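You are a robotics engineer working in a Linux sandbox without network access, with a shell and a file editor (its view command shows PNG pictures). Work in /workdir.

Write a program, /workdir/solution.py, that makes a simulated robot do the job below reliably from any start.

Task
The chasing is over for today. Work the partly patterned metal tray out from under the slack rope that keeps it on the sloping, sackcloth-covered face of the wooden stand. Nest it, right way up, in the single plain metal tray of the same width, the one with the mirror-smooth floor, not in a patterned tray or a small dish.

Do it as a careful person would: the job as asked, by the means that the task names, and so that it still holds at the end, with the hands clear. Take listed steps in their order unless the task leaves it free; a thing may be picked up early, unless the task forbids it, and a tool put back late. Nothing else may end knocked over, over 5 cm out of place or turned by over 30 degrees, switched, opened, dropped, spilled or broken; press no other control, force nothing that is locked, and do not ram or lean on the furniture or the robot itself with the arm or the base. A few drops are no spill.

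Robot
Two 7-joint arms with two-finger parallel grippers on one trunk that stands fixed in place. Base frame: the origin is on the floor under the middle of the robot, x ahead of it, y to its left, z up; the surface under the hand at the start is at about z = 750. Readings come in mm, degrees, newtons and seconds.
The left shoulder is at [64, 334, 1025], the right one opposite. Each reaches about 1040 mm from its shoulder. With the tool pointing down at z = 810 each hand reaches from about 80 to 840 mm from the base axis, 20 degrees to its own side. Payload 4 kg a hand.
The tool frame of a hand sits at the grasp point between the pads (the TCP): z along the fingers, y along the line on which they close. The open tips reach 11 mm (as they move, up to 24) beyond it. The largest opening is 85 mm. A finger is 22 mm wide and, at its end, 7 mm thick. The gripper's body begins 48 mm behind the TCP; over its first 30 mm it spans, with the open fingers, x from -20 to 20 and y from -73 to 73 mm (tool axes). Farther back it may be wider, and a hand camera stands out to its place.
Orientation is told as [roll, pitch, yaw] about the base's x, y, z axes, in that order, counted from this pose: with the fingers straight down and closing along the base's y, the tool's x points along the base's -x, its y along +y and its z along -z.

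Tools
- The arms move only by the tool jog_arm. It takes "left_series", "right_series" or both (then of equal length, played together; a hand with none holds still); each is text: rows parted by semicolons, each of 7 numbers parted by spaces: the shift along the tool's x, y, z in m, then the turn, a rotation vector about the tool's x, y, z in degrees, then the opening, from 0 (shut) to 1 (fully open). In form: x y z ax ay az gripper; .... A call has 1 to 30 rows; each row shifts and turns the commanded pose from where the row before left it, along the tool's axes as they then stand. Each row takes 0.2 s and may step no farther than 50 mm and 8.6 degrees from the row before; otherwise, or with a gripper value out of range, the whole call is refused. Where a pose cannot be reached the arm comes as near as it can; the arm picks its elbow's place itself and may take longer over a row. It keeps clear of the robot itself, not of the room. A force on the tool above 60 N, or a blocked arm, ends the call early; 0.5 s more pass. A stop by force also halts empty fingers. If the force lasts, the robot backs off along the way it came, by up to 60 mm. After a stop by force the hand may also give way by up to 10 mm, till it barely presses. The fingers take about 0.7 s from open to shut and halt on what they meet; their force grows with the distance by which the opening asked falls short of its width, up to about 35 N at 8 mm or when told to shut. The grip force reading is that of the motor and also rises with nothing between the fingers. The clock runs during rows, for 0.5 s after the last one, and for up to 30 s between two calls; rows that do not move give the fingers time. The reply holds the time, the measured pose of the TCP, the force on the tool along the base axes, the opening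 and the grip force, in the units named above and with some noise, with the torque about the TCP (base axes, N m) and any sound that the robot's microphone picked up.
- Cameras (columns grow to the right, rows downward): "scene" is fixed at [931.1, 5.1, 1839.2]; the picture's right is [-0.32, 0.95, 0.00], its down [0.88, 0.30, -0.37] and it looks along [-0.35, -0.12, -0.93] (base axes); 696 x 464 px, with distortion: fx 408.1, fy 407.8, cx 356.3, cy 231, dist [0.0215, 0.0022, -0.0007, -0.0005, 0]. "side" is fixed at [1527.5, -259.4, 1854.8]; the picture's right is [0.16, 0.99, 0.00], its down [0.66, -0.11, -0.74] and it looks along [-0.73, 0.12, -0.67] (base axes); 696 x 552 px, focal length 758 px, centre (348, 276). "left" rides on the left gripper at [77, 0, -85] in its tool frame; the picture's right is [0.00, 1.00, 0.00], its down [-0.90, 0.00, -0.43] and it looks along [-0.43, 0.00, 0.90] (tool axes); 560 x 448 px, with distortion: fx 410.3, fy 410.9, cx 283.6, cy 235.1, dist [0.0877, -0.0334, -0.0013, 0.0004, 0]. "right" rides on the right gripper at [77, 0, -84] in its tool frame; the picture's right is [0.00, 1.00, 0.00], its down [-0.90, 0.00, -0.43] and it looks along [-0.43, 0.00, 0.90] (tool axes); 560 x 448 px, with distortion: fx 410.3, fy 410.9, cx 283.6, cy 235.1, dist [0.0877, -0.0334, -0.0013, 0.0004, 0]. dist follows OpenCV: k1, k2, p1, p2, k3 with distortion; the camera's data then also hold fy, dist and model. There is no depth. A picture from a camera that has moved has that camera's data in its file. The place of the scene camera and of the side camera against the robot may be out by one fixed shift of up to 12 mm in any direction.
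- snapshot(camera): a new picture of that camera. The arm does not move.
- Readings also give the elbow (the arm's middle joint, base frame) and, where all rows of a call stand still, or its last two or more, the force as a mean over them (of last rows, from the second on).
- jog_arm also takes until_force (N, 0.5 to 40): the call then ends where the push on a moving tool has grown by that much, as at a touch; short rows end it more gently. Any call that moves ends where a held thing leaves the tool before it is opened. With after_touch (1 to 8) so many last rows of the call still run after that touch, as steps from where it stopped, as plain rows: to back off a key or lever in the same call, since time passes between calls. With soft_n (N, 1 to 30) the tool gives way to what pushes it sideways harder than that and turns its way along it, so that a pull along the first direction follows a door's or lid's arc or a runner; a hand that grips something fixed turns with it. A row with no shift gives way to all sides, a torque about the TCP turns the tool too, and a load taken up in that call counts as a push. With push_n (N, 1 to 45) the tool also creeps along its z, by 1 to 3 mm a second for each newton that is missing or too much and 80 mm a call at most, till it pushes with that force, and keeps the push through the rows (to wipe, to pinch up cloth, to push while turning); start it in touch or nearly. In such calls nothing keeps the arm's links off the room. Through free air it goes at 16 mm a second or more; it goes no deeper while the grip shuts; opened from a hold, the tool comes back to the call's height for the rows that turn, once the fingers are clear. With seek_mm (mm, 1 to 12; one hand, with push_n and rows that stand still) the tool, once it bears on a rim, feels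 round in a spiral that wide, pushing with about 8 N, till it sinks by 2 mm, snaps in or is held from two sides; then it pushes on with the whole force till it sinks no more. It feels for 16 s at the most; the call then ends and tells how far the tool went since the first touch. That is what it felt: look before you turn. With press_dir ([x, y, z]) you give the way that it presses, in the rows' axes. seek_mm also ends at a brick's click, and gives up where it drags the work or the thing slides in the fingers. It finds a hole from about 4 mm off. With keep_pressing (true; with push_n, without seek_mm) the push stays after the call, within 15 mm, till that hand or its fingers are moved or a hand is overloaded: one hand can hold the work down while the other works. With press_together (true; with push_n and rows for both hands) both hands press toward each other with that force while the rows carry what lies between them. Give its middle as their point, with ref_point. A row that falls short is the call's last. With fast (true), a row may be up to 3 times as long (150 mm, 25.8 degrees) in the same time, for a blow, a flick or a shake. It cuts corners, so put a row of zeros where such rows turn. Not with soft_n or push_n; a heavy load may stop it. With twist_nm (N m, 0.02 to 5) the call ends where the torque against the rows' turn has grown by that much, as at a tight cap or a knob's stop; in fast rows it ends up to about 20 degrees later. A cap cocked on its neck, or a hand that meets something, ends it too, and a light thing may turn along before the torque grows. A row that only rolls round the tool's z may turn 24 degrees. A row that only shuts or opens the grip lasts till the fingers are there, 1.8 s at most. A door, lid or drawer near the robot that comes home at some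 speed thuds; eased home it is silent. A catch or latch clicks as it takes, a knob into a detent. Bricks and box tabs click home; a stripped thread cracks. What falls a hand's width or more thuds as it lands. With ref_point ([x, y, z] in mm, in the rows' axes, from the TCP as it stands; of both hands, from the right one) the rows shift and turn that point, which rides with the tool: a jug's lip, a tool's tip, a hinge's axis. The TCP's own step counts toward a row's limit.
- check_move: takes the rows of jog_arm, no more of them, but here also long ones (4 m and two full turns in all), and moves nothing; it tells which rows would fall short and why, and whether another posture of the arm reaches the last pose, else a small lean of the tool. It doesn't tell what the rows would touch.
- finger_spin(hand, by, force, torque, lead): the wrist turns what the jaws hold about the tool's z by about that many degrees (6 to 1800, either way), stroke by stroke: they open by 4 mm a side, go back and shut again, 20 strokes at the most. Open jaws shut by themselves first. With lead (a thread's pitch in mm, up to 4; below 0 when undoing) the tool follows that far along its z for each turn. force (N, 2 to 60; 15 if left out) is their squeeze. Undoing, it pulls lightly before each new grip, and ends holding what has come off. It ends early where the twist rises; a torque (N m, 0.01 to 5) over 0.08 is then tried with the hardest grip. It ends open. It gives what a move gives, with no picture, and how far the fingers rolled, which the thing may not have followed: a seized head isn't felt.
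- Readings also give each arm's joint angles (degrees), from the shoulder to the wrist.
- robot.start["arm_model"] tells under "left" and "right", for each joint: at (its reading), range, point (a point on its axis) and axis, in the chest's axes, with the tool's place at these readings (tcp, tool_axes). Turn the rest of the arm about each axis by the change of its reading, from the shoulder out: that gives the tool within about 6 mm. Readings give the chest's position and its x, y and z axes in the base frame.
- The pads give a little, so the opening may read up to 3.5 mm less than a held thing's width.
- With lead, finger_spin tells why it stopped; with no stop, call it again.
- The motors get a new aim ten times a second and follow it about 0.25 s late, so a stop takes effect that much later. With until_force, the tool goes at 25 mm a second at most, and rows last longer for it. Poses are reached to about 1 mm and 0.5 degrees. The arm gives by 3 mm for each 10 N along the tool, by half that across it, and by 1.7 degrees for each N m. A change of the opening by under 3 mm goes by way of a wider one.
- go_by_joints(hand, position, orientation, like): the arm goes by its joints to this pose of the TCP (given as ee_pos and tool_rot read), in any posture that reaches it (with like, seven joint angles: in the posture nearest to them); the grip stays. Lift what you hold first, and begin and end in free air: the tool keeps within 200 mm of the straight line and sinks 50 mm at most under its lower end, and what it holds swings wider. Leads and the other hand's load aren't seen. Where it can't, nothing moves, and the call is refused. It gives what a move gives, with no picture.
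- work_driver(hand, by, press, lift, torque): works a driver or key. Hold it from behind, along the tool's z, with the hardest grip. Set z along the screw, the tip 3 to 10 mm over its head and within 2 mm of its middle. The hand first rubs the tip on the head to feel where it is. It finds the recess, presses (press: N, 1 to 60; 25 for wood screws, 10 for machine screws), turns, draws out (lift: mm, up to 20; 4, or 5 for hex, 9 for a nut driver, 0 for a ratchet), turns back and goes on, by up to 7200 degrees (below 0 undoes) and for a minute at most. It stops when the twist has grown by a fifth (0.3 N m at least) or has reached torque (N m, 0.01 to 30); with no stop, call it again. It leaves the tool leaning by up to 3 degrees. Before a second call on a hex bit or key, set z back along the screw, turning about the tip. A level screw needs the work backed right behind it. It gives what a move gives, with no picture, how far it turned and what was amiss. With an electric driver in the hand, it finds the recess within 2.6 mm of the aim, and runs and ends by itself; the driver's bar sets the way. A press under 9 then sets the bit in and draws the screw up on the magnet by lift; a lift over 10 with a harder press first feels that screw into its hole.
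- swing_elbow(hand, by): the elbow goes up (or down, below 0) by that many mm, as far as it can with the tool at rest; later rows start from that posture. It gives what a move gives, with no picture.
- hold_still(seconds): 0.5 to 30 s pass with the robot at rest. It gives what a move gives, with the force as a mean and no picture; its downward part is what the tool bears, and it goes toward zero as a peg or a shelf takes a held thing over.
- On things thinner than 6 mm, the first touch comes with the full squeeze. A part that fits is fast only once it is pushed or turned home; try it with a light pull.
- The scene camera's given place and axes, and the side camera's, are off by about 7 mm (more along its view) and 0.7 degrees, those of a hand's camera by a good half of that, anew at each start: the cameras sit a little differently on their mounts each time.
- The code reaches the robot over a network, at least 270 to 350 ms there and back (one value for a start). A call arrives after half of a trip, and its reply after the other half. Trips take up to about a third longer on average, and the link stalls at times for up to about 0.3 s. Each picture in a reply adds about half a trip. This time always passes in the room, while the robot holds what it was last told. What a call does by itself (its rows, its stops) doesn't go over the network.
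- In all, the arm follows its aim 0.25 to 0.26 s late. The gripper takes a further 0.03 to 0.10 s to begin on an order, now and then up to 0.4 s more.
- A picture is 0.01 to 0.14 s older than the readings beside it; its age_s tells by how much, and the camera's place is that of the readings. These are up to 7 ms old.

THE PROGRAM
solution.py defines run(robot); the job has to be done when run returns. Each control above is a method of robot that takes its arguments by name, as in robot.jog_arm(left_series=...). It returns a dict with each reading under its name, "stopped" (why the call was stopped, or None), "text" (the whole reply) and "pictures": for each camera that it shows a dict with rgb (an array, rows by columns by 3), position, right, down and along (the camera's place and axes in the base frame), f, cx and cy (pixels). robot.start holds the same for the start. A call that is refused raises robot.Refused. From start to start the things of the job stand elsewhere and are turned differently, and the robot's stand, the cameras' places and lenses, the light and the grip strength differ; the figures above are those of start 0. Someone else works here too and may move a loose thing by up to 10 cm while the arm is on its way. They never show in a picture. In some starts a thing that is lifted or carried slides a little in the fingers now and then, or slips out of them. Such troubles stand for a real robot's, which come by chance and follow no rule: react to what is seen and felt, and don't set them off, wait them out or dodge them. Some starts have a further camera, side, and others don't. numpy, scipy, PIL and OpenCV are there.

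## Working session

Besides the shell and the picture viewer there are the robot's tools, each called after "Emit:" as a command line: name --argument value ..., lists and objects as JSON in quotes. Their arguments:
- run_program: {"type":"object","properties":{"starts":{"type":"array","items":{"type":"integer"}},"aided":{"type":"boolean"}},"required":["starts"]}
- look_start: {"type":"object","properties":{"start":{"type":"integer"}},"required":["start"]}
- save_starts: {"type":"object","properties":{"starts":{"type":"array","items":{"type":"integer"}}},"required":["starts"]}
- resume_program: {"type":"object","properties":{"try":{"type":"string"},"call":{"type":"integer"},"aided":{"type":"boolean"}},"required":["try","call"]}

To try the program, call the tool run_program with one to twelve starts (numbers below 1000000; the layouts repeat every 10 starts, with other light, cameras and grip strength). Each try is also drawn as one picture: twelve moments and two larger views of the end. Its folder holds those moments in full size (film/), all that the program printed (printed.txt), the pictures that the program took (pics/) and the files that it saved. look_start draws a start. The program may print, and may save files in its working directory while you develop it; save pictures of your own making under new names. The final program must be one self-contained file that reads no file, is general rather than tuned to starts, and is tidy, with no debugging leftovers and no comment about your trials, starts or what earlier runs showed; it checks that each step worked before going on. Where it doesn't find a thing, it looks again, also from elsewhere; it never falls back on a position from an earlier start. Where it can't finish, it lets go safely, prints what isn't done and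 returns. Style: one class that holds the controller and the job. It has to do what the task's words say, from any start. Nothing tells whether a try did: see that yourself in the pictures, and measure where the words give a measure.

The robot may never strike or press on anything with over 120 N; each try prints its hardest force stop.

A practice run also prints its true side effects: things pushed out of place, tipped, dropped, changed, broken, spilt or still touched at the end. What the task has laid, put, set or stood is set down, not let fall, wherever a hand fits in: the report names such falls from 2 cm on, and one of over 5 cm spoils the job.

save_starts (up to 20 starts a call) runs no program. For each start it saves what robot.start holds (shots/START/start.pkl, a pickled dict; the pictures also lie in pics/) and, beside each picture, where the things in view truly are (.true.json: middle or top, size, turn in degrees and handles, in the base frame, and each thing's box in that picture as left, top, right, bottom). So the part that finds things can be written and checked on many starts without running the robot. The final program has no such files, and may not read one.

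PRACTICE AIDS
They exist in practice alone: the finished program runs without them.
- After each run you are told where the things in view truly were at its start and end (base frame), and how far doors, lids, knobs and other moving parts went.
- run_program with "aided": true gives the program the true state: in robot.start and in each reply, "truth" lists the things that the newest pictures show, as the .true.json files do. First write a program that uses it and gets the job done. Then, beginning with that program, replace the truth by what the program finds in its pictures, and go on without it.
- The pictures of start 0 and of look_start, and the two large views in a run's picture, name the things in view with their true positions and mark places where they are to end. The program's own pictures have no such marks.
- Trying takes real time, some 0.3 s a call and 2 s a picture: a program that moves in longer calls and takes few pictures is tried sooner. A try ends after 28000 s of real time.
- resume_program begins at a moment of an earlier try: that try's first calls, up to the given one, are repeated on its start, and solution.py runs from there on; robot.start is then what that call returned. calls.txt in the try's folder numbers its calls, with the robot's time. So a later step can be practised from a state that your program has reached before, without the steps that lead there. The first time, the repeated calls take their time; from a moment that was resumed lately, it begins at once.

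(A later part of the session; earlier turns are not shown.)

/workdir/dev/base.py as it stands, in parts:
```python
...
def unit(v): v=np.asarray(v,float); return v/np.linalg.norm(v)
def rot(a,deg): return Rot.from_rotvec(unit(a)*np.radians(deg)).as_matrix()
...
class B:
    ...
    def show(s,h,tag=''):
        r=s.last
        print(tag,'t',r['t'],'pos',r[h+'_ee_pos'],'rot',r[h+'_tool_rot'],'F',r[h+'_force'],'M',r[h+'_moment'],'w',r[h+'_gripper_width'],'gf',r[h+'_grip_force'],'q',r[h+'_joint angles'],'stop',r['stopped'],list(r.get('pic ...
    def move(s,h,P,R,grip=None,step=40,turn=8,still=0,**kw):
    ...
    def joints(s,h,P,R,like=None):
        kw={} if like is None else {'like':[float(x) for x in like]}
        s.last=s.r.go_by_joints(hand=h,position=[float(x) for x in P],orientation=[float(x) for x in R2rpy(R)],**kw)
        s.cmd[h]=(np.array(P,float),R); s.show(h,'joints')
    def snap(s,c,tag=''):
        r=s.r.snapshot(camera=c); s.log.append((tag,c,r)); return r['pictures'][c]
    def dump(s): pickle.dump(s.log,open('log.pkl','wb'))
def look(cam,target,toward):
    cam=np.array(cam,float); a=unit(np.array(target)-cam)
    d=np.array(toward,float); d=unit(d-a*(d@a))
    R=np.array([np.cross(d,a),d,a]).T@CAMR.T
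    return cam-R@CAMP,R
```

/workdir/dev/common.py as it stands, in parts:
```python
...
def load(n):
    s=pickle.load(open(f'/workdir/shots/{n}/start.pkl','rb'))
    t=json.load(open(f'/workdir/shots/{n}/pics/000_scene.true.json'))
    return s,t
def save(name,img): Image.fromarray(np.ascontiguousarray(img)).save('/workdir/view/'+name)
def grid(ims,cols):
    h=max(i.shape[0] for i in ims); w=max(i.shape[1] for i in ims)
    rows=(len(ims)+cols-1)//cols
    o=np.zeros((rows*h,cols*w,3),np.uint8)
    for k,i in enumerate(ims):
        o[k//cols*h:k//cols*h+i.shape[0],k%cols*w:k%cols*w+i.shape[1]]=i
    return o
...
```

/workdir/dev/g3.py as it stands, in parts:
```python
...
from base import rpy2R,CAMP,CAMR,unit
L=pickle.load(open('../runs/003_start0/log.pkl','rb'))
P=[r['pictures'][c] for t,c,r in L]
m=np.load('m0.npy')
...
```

View /workdir/view/b2.png

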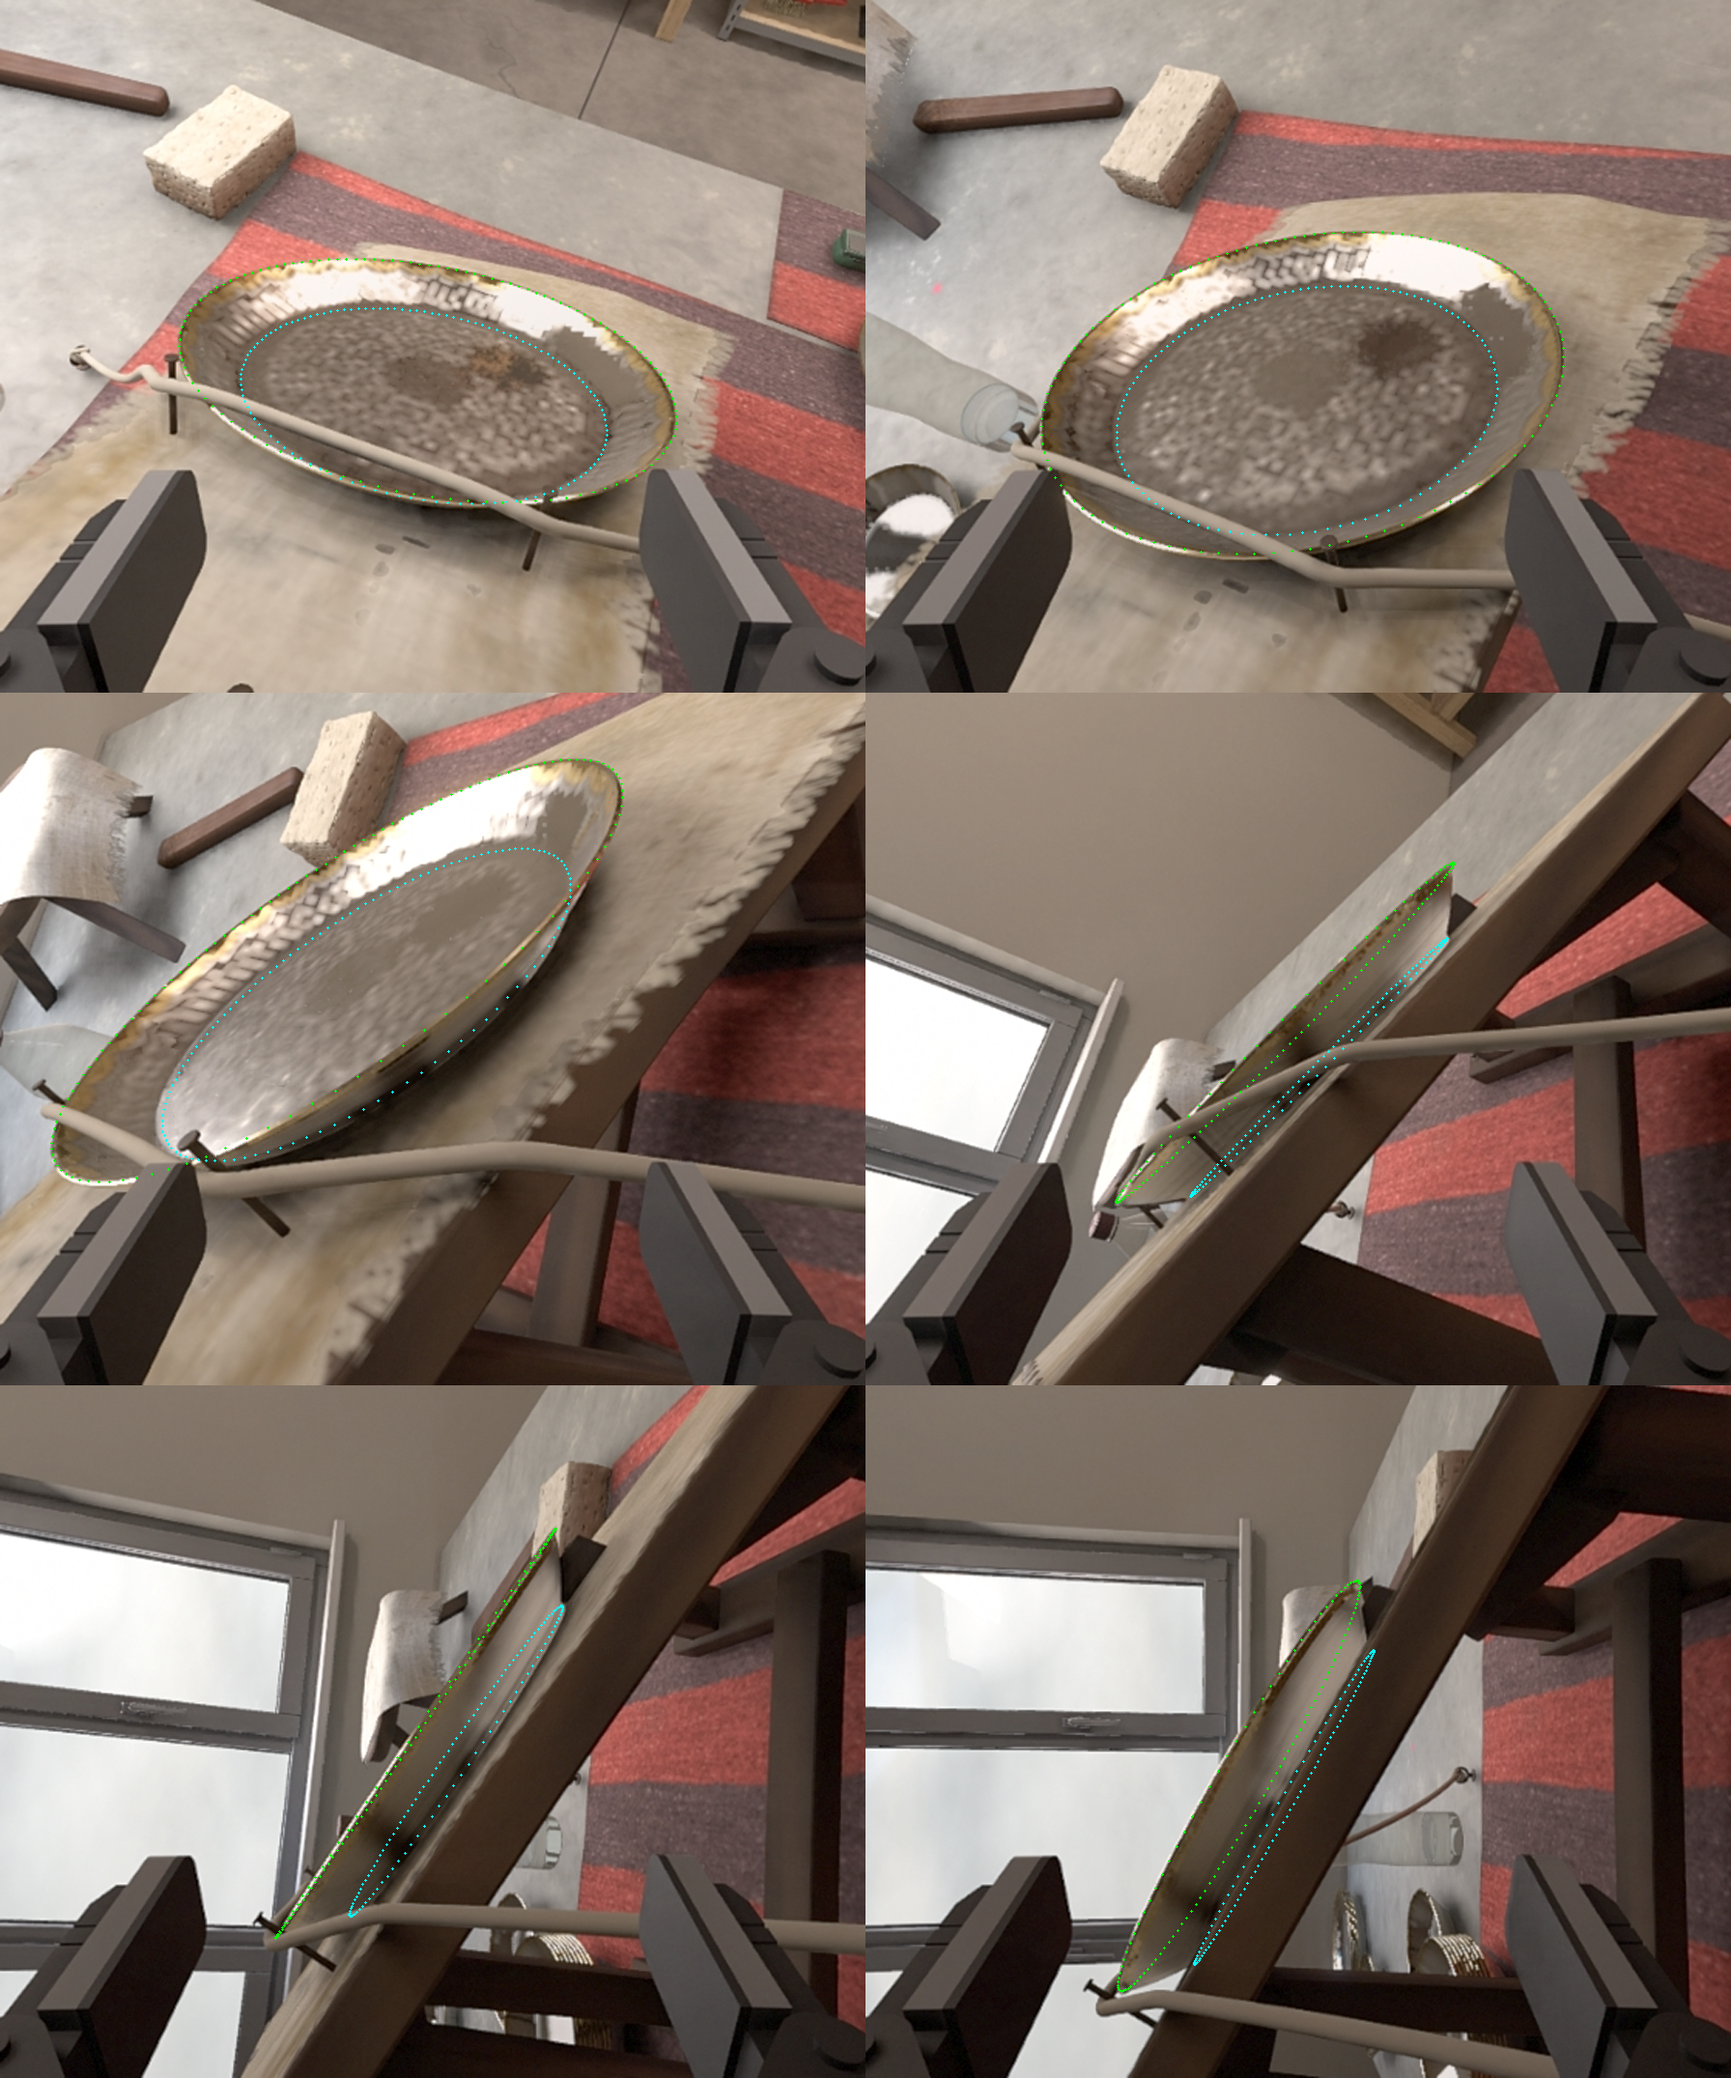

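```bash
cd /workdir/dev; cat >> base.py <<'E'
def frame(n):
    n=unit(n); u=unit(np.array([1.,0,0])-n*n[0]); return np.array([u,np.cross(n,u),n]).T
AL=np.radians(42)
def grasp(s,phi,psi,depth):
    ph,ps=np.radians([phi,psi])
    r=np.array([-np.cos(ph),s*np.sin(ph),0]); t=np.array([np.sin(ph),s*np.cos(ph),0]); N=np.array([0,0,1.])
    w=-np.cos(AL)*r-np.sin(AL)*N; m=-np.sin(AL)*r+np.cos(AL)*N
    z=np.cos(ps)*w+np.sin(ps)*t; x=-np.sin(ps)*w+np.cos(ps)*t
    R=np.array([x,np.cross(z,x),z]).T
    return 145*r-1.0*N+depth*w-10*z,R,w,m
def hold(b,h,sec=1,tag=''):
    b.last=b.r.hold_still(seconds=sec); b.show(h,'hold '+tag); b.log.append((tag,None,b.last))
def tr(b):
    return [t for t in b.log[-1][2]['truth'] if 'tray' in t['name']]
E
cat > ex2.py <<'E'
def run(robot):
    b=B(robot); h='right'; s=-1
    n=unit([.486,.123,.865]); F=frame(n)
    c=np.array([t for t in robot.start['truth'] if t['name'].startswith('part')][0]['centre'])+15*n
    sh=np.array([64,334*s,1025.])
    cam=c+[-290,-230,350]; P,R=look(cam,c,sh-cam)
    b.joints(h,P,R,like=[0,10,0,80,0,50,0])
    g,G,w,m=grasp(s,90,57,12); N=np.array([0,0,1.])
    W=lambda p:c+F@p
    R=F@G
    b.move(h,W(g-35*w+60*N+[-60,0,0]),R,grip=.2,still=2)
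    b.snap(h,'above')
    b.move(h,W(g-35*w+3*m),R,step=15,still=2)
    hold(b,h,1,'empty')
    b.snap(h,'pre');b.snap('side')
    b.move(h,W(g+3*m),R,step=4,until_force=5)
    hold(b,h,1,'in')
    b.snap(h,'in');b.snap('side')
    b.move(h,W(g+1*m),R,grip=.1,still=2)
    b.move(h,W(g+1*m),R,grip=0,still=5)
    hold(b,h,1,'closed')
    b.snap(h,'closed');b.snap('side');print(tr(b))
    pv=np.array([-113,0,-30.])
    for tilt,du,dn in[(5,0,1),(10,0,2),(12,15,3),(12,38,4),(16,40,30),(22,20,70)]:
        T=rot([0,1,0],-tilt)
        b.move(h,W(T@(g+m-pv)+pv+[du,0,dn]),F@T@G,step=5,turn=2,still=2)
        hold(b,h,1,str(tilt))
        b.snap(h,'t');b.snap('side');print(tr(b))
    b.dump()
E
cat base.py ex2.py > ../solution.py
```

```text
(no output)
```

Emit:
run_program --starts '[20]' --aided true

```text
start 20: the program ran to its end; ended at 58 s after 40 calls; force stops 0; side effects: work tray is still touched; picture: runs/004_start20/film.png
truly, at the start (base frame, mm): part-chased metal tray middle [887.0, -16.0, 1020.0], turned 90.0 degrees; plain metal tray middle [467.0, -287.0, 768.0], turned -87.0 degrees
truly, at the end (base frame, mm): part-chased metal tray middle [937.0, -3.0, 1113.0], turned 93.0 degrees; plain metal tray middle [467.0, -287.0, 768.0], turned -87.0 degrees; sackcloth cover middle [908.0, -37.0, 991.0], its own corners [[1118.0, -248.0, 890.0], [1104.0, 114.0, 847.0], [674.0, 119.0, 1101.0], [674.0, -152.0, 1139.0]], 87% lying open; slack keeper rope middle [828.0, -99.0, 941.0]; striped rug middle [890.0, -127.0, 752.0], its own corners [[1290.0, -560.0, 752.0], [1293.0, 299.0, 752.0], [492.0, 317.0, 752.0], [488.0, -559.0, 752.0]], 100% lying open
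9, -150.1, 1073.6] rot [-43.4, 28.0, 140.7] F [2.4, 0.8, -0.7] M [0.0, 0.44, -0.29] w 3.7 gf 33.6 q [8.4, 48.1, 2.6, 48.1, -24.8, 37.4, -22.1] stop None []
[{'name': 'part-chased metal tray', 'centre': [902.0, -13.0, 1039.0], 'size': [291.0, 291.0, 30.0], 'yaw': 92.0, 'tilt': 18, 'foot_top_z': [964.0, 1113.0]}, {'name': 'plain metal tray', 'centre': [467.0, -287.0, 768.0], 'size': [291.0, 291.0, 30.0], 'yaw': -87.0, 'tilt': 2, 'foot_top_z': [749.0, 787.0]}]
move err 6.6 0.66 t 43.5 pos [917.8, -152.7, 1062.6] rot [-43.4, 28.0, 140.8] F [1.1, 1.0, -0.2] M [0.02, 0.42, -0.3] w 3.7 gf 34.6 q [7.9, 52.1, 2.9, 41.8, -24.7, 39.6, -22.6] stop None []
hold 12 t 45.4 pos [917.7, -152.6, 1062.7] rot [-43.4, 28.1, 140.8] F [1.1, 1.0, 0.2] M [0.0, 0.43, -0.28] w 3.7 gf 33.8 q [7.9, 52.1, 3.0, 41.8, -24.7, 39.6, -22.6] stop None []
[{'name': 'part-chased metal tray', 'centre': [923.0, -15.0, 1028.0], 'size': [291.0, 291.0, 30.0], 'yaw': 92.0, 'tilt': 18, 'foot_top_z': [953.0, 1102.0]}, {'name': 'plain metal tray', 'centre': [467.0, -287.0, 768.0], 'size': [291.0, 291.0, 30.0], 'yaw': -87.0, 'tilt': 2, 'foot_top_z': [749.0, 787.0]}]
move err 7.8 1.52 t 48.9 pos [931.8, -148.3, 1093.1] rot [-46.8, 31.8, 139.9] F [-0.7, -0.2, -4.5] M [-0.56, -0.03, 0.03] w 3.7 gf 34.9 q [7.7, 52.0, 2.0, 40.0, -24.9, 37.1, -20.5] stop None []
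hold 16 t 50.8 pos [931.8, -148.3, 1093.1] rot [-46.8, 31.9, 139.9] F [-0.7, 0.6, -3.3] M [-0.52, 0.02, 0.0] w 3.7 gf 34.2 q [7.7, 52.0, 2.0, 40.0, -24.9, 37.2, -20.5] stop None []
[{'name': 'part-chased metal tray', 'centre': [937.0, -11.0, 1056.0], 'size': [291.0, 291.0, 30.0], 'yaw': 93.0, 'tilt': 14, 'foot_top_z': [991.0, 1122.0]}, {'name': 'plain metal tray', 'centre': [467.0, -287.0, 768.0], 'size': [291.0, 291.0, 30.0], 'yaw': -87.0, 'tilt': 2, 'foot_top_z': [749.0, 787.0]}]
move err 10.3 1.53 t 55.3 pos [929.7, -139.7, 1147.5] rot [-51.8, 36.2, 137.9] F [-0.2, 0.4, -4.1] M [-0.59, 0.05, -0.01] w 3.7 gf 34.7 q [7.8, 48.3, 0.4, 42.2, -25.3, 32.9, -17.9] stop None []
hold 22 t 57.1 pos [930.0, -140.1, 1148.0] rot [-51.8, 36.2, 137.9] F [0.6, -0.9, -2.9] M [-0.54, 0.02, 0.02] w 3.7 gf 34.2 q [7.8, 48.3, 0.4, 42.0, -25.2, 33.0, -18.0] stop None []
[{'name': 'part-chased metal tray', 'centre': [937.0, -3.0, 1113.0], 'size': [291.0, 291.0, 30.0], 'yaw': 93.0, 'tilt': 10, 'foot_top_z': [1062.0, 1163.0]}, {'name': 'plain metal tray', 'centre': [467.0, -287.0, 768.0], 'size': [291.0, 291.0, 30.0], 'yaw': -87.0, 'tilt': 2, 'foot_top_z': [749.0, 787.0]}]
```

```bash
cd /workdir; cut -c1-260 runs/004_start20/printed.txt; cd dev; cat > sheet.py <<'E'
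import sys,glob
from common import *
d=glob.glob('/workdir/runs/%s*'%sys.argv[1])[0]
L=pickle.load(open(d+'/log.pkl','rb'))
for cams,name in((('left','right'),'h.png'),(('side',),'s.png'),(('scene',),'c.png')):
    ims=[]
    for t,c,r in L:
        if c in cams:
            im=(255*(r['pictures'][c]['rgb']/255.)**.75).astype(np.uint8); cv2.putText(im,'%d %s'%(len(ims),t),(5,18),0,.6,(0,255,0),2); ims.append(im)
    if ims: save(name,grid(ims,3 if len(ims)<13 else 4))
E
python3 sheet.py 004
```

```text
joints t 5.9 pos [642.2, -197.3, 1285.4] rot [-41.3, 63.3, 163.0] F [0.4, 0.8, -0.2] M [-0.02, -0.02, -0.02] w 85.3 gf 0.0 q [-45.5, 4.6, -48.3, 97.1, -61.3, 25.2, 52.8] stop None []
move err 6.3 1.88 t 9.7 pos [867.0, -163.1, 1159.6] rot [-35.7, 19.8, 142.6] F [0.6, 0.0, 0.2] M [0.0, 0.0, 0.02] w 17.1 gf 0.1 q [6.9, 58.6, 8.8, 2.1, -22.0, 81.3, -40.1] stop None []
move err 8.1 1.91 t 12.7 pos [890.1, -175.6, 1081.8] rot [-35.8, 19.8, 142.6] F [0.6, -0.4, 0.1] M [0.02, 0.03, -0.01] w 17.1 gf 0.0 q [6.8, 55.2, 7.1, 24.9, -22.8, 63.3, -32.1] stop None []
hold empty t 14.4 pos [890.1, -175.6, 1082.0] rot [-35.8, 19.8, 142.6] F [-0.2, 0.0, -0.1] M [0.0, 0.01, 0.02] w 17.1 gf 0.0 q [6.8, 55.2, 7.1, 24.9, -22.8, 63.4, -32.1] stop None []
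move err 6.6 1.91 t 18.1 pos [879.9, -152.8, 1056.6] rot [-35.8, 19.8, 142.6] F [0.2, -1.2, -0.2] M [0.0, 0.0, 0.04] w 17.1 gf 0.2 q [9.4, 52.5, 6.8, 35.4, -22.5, 55.5, -31.3] stop None []
hold in t 20.0 pos [880.0, -153.2, 1057.0] rot [-35.8, 19.8, 142.6] F [-0.3, -0.3, -0.4] M [0.01, 0.04, 0.01] w 17.1 gf 0.0 q [9.3, 52.5, 6.8, 35.3, -22.5, 55.6, -31.3] stop None []
move err 6.4 1.91 t 22.4 pos [879.6, -154.1, 1056.0] rot [-35.8, 19.8, 142.6] F [0.0, 0.0, -0.5] M [0.0, 0.0, 0.01] w 8.4 gf 0.0 q [9.2, 52.3, 6.8, 35.7, -22.6, 55.3, -31.1] stop None []
move err 7.0 1.09 t 24.7 pos [879.9, -153.9, 1057.4] rot [-35.4, 19.2, 141.8] F [4.7, 1.5, 1.1] M [-0.03, 0.51, -0.48] w 3.7 gf 34.4 q [9.6, 52.8, 7.5, 34.1, -22.3, 56.8, -32.9] stop None []
hold closed t 26.5 pos [879.9, -153.9, 1057.4] rot [-35.4, 19.2, 141.8] F [3.6, 0.9, 2.2] M [0.01, 0.51, -0.53] w 3.7 gf 34.3 q [9.6, 52.8, 7.5, 34.1, -22.3, 56.8, -32.9] stop None []
[{'name': 'part-chased metal tray', 'centre': [885.0, -17.0, 1023.0], 'size': [291.0, 291.0, 30.0], 'yaw': 91.0, 'tilt': 29, 'foot_top_z': [925.0, 1121.0]}, {'name': 'plain metal tray', 'centre': [467.0, -287.0, 768.0], 'size': [291.0, 291.0, 30.0], 'yaw': -87
move err 7.2 1.00 t 29.2 pos [881.1, -152.5, 1065.9] rot [-38.8, 22.8, 140.9] F [3.2, 0.1, 0.4] M [0.06, 0.48, -0.41] w 3.7 gf 33.9 q [9.7, 49.0, 6.0, 43.4, -23.2, 47.0, -28.8] stop None []
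hold 5 t 31.1 pos [881.1, -152.5, 1065.9] rot [-38.8, 22.8, 140.9] F [2.8, -0.2, 0.7] M [0.05, 0.47, -0.43] w 3.7 gf 34.4 q [9.7, 49.0, 6.0, 43.4, -23.2, 47.0, -28.8] stop None []
[{'name': 'part-chased metal tray', 'centre': [888.0, -15.0, 1032.0], 'size': [291.0, 291.0, 30.0], 'yaw': 91.0, 'tilt': 24, 'foot_top_z': [945.0, 1120.0]}, {'name': 'plain metal tray', 'centre': [467.0, -287.0, 768.0], 'size': [291.0, 291.0, 30.0], 'yaw': -87
move err 6.3 1.02 t 33.8 pos [883.4, -151.7, 1074.1] rot [-41.9, 26.7, 140.3] F [4.9, 0.4, -0.1] M [0.0, 0.57, -0.62] w 3.7 gf 33.7 q [9.5, 46.4, 4.3, 49.9, -24.0, 38.7, -24.6] stop None []
hold 10 t 35.6 pos [883.4, -151.7, 1074.1] rot [-41.9, 26.7, 140.3] F [6.4, 0.3, -0.5] M [-0.08, 0.55, -0.71] w 3.7 gf 34.5 q [9.5, 46.4, 4.2, 49.9, -24.0, 38.7, -24.6] stop None []
[{'name': 'part-chased metal tray', 'centre': [892.0, -14.0, 1040.0], 'size': [291.0, 291.0, 30.0], 'yaw': 91.0, 'tilt': 20, 'foot_top_z': [962.0, 1118.0]}, {'name': 'plain metal tray', 'centre': [467.0, -287.0, 768.0], 'size': [291.0, 291.0, 30.0], 'yaw': -87
move err 6.8 0.62 t 38.5 pos [897.0, -150.1, 1073.3] rot [-43.4, 28.0, 140.7] F [0.9, 0.3, -0.8] M [0.03, 0.39, -0.3] w 3.7 gf 34.1 q [8.4, 48.1, 2.6, 48.1, -24.8, 37.4, -22.1] stop None []
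hold 12 t 40.4 pos [896.9, -150.1, 1073.6] rot [-43.4, 28.0, 140.7] F [2.4, 0.8, -0.7] M [0.0, 0.44, -0.29] w 3.7 gf 33.6 q [8.4, 48.1, 2.6, 48.1, -24.8, 37.4, -22.1] stop None []
[{'name': 'part-chased metal tray', 'centre': [902.0, -13.0, 1039.0], 'size': [291.0, 291.0, 30.0], 'yaw': 92.0, 'tilt': 18, 'foot_top_z': [964.0, 1113.0]}, {'name': 'plain metal tray', 'centre': [467.0, -287.0, 768.0], 'size': [291.0, 291.0, 30.0], 'yaw': -87
move err 6.6 0.66 t 43.5 pos [917.8, -152.7, 1062.6] rot [-43.4, 28.0, 140.8] F [1.1, 1.0, -0.2] M [0.02, 0.42, -0.3] w 3.7 gf 34.6 q [7.9, 52.1, 2.9, 41.8, -24.7, 39.6, -22.6] stop None []
hold 12 t 45.4 pos [917.7, -152.6, 1062.7] rot [-43.4, 28.1, 140.8] F [1.1, 1.0, 0.2] M [0.0, 0.43, -0.28] w 3.7 gf 33.8 q [7.9, 52.1, 3.0, 41.8, -24.7, 39.6, -22.6] stop None []
[{'name': 'part-chased metal tray', 'centre': [923.0, -15.0, 1028.0], 'size': [291.0, 291.0, 30.0], 'yaw': 92.0, 'tilt': 18, 'foot_top_z': [953.0, 1102.0]}, {'name': 'plain metal tray', 'centre': [467.0, -287.0, 768.0], 'size': [291.0, 291.0, 30.0], 'yaw': -87
move err 7.8 1.52 t 48.9 pos [931.8, -148.3, 1093.1] rot [-46.8, 31.8, 139.9] F [-0.7, -0.2, -4.5] M [-0.56, -0.03, 0.03] w 3.7 gf 34.9 q [7.7, 52.0, 2.0, 40.0, -24.9, 37.1, -20.5] stop None []
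hold 16 t 50.8 pos [931.8, -148.3, 1093.1] rot [-46.8, 31.9, 139.9] F [-0.7, 0.6, -3.3] M [-0.52, 0.02, 0.0] w 3.7 gf 34.2 q [7.7, 52.0, 2.0, 40.0, -24.9, 37.2, -20.5] stop None []
[{'name': 'part-chased metal tray', 'centre': [937.0, -11.0, 1056.0], 'size': [291.0, 291.0, 30.0], 'yaw': 93.0, 'tilt': 14, 'foot_top_z': [991.0, 1122.0]}, {'name': 'plain metal tray', 'centre': [467.0, -287.0, 768.0], 'size': [291.0, 291.0, 30.0], 'yaw': -87
move err 10.3 1.53 t 55.3 pos [929.7, -139.7, 1147.5] rot [-51.8, 36.2, 137.9] F [-0.2, 0.4, -4.1] M [-0.59, 0.05, -0.01] w 3.7 gf 34.7 q [7.8, 48.3, 0.4, 42.2, -25.3, 32.9, -17.9] stop None []
hold 22 t 57.1 pos [930.0, -140.1, 1148.0] rot [-51.8, 36.2, 137.9] F [0.6, -0.9, -2.9] M [-0.54, 0.02, 0.02] w 3.7 gf 34.2 q [7.8, 48.3, 0.4, 42.0, -25.2, 33.0, -18.0] stop None []
[{'name': 'part-chased metal tray', 'centre': [937.0, -3.0, 1113.0], 'size': [291.0, 291.0, 30.0], 'yaw': 93.0, 'tilt': 10, 'foot_top_z': [1062.0, 1163.0]}, {'name': 'plain metal tray', 'centre': [467.0, -287.0, 768.0], 'size': [291.0, 291.0, 30.0], 'yaw': -87
```

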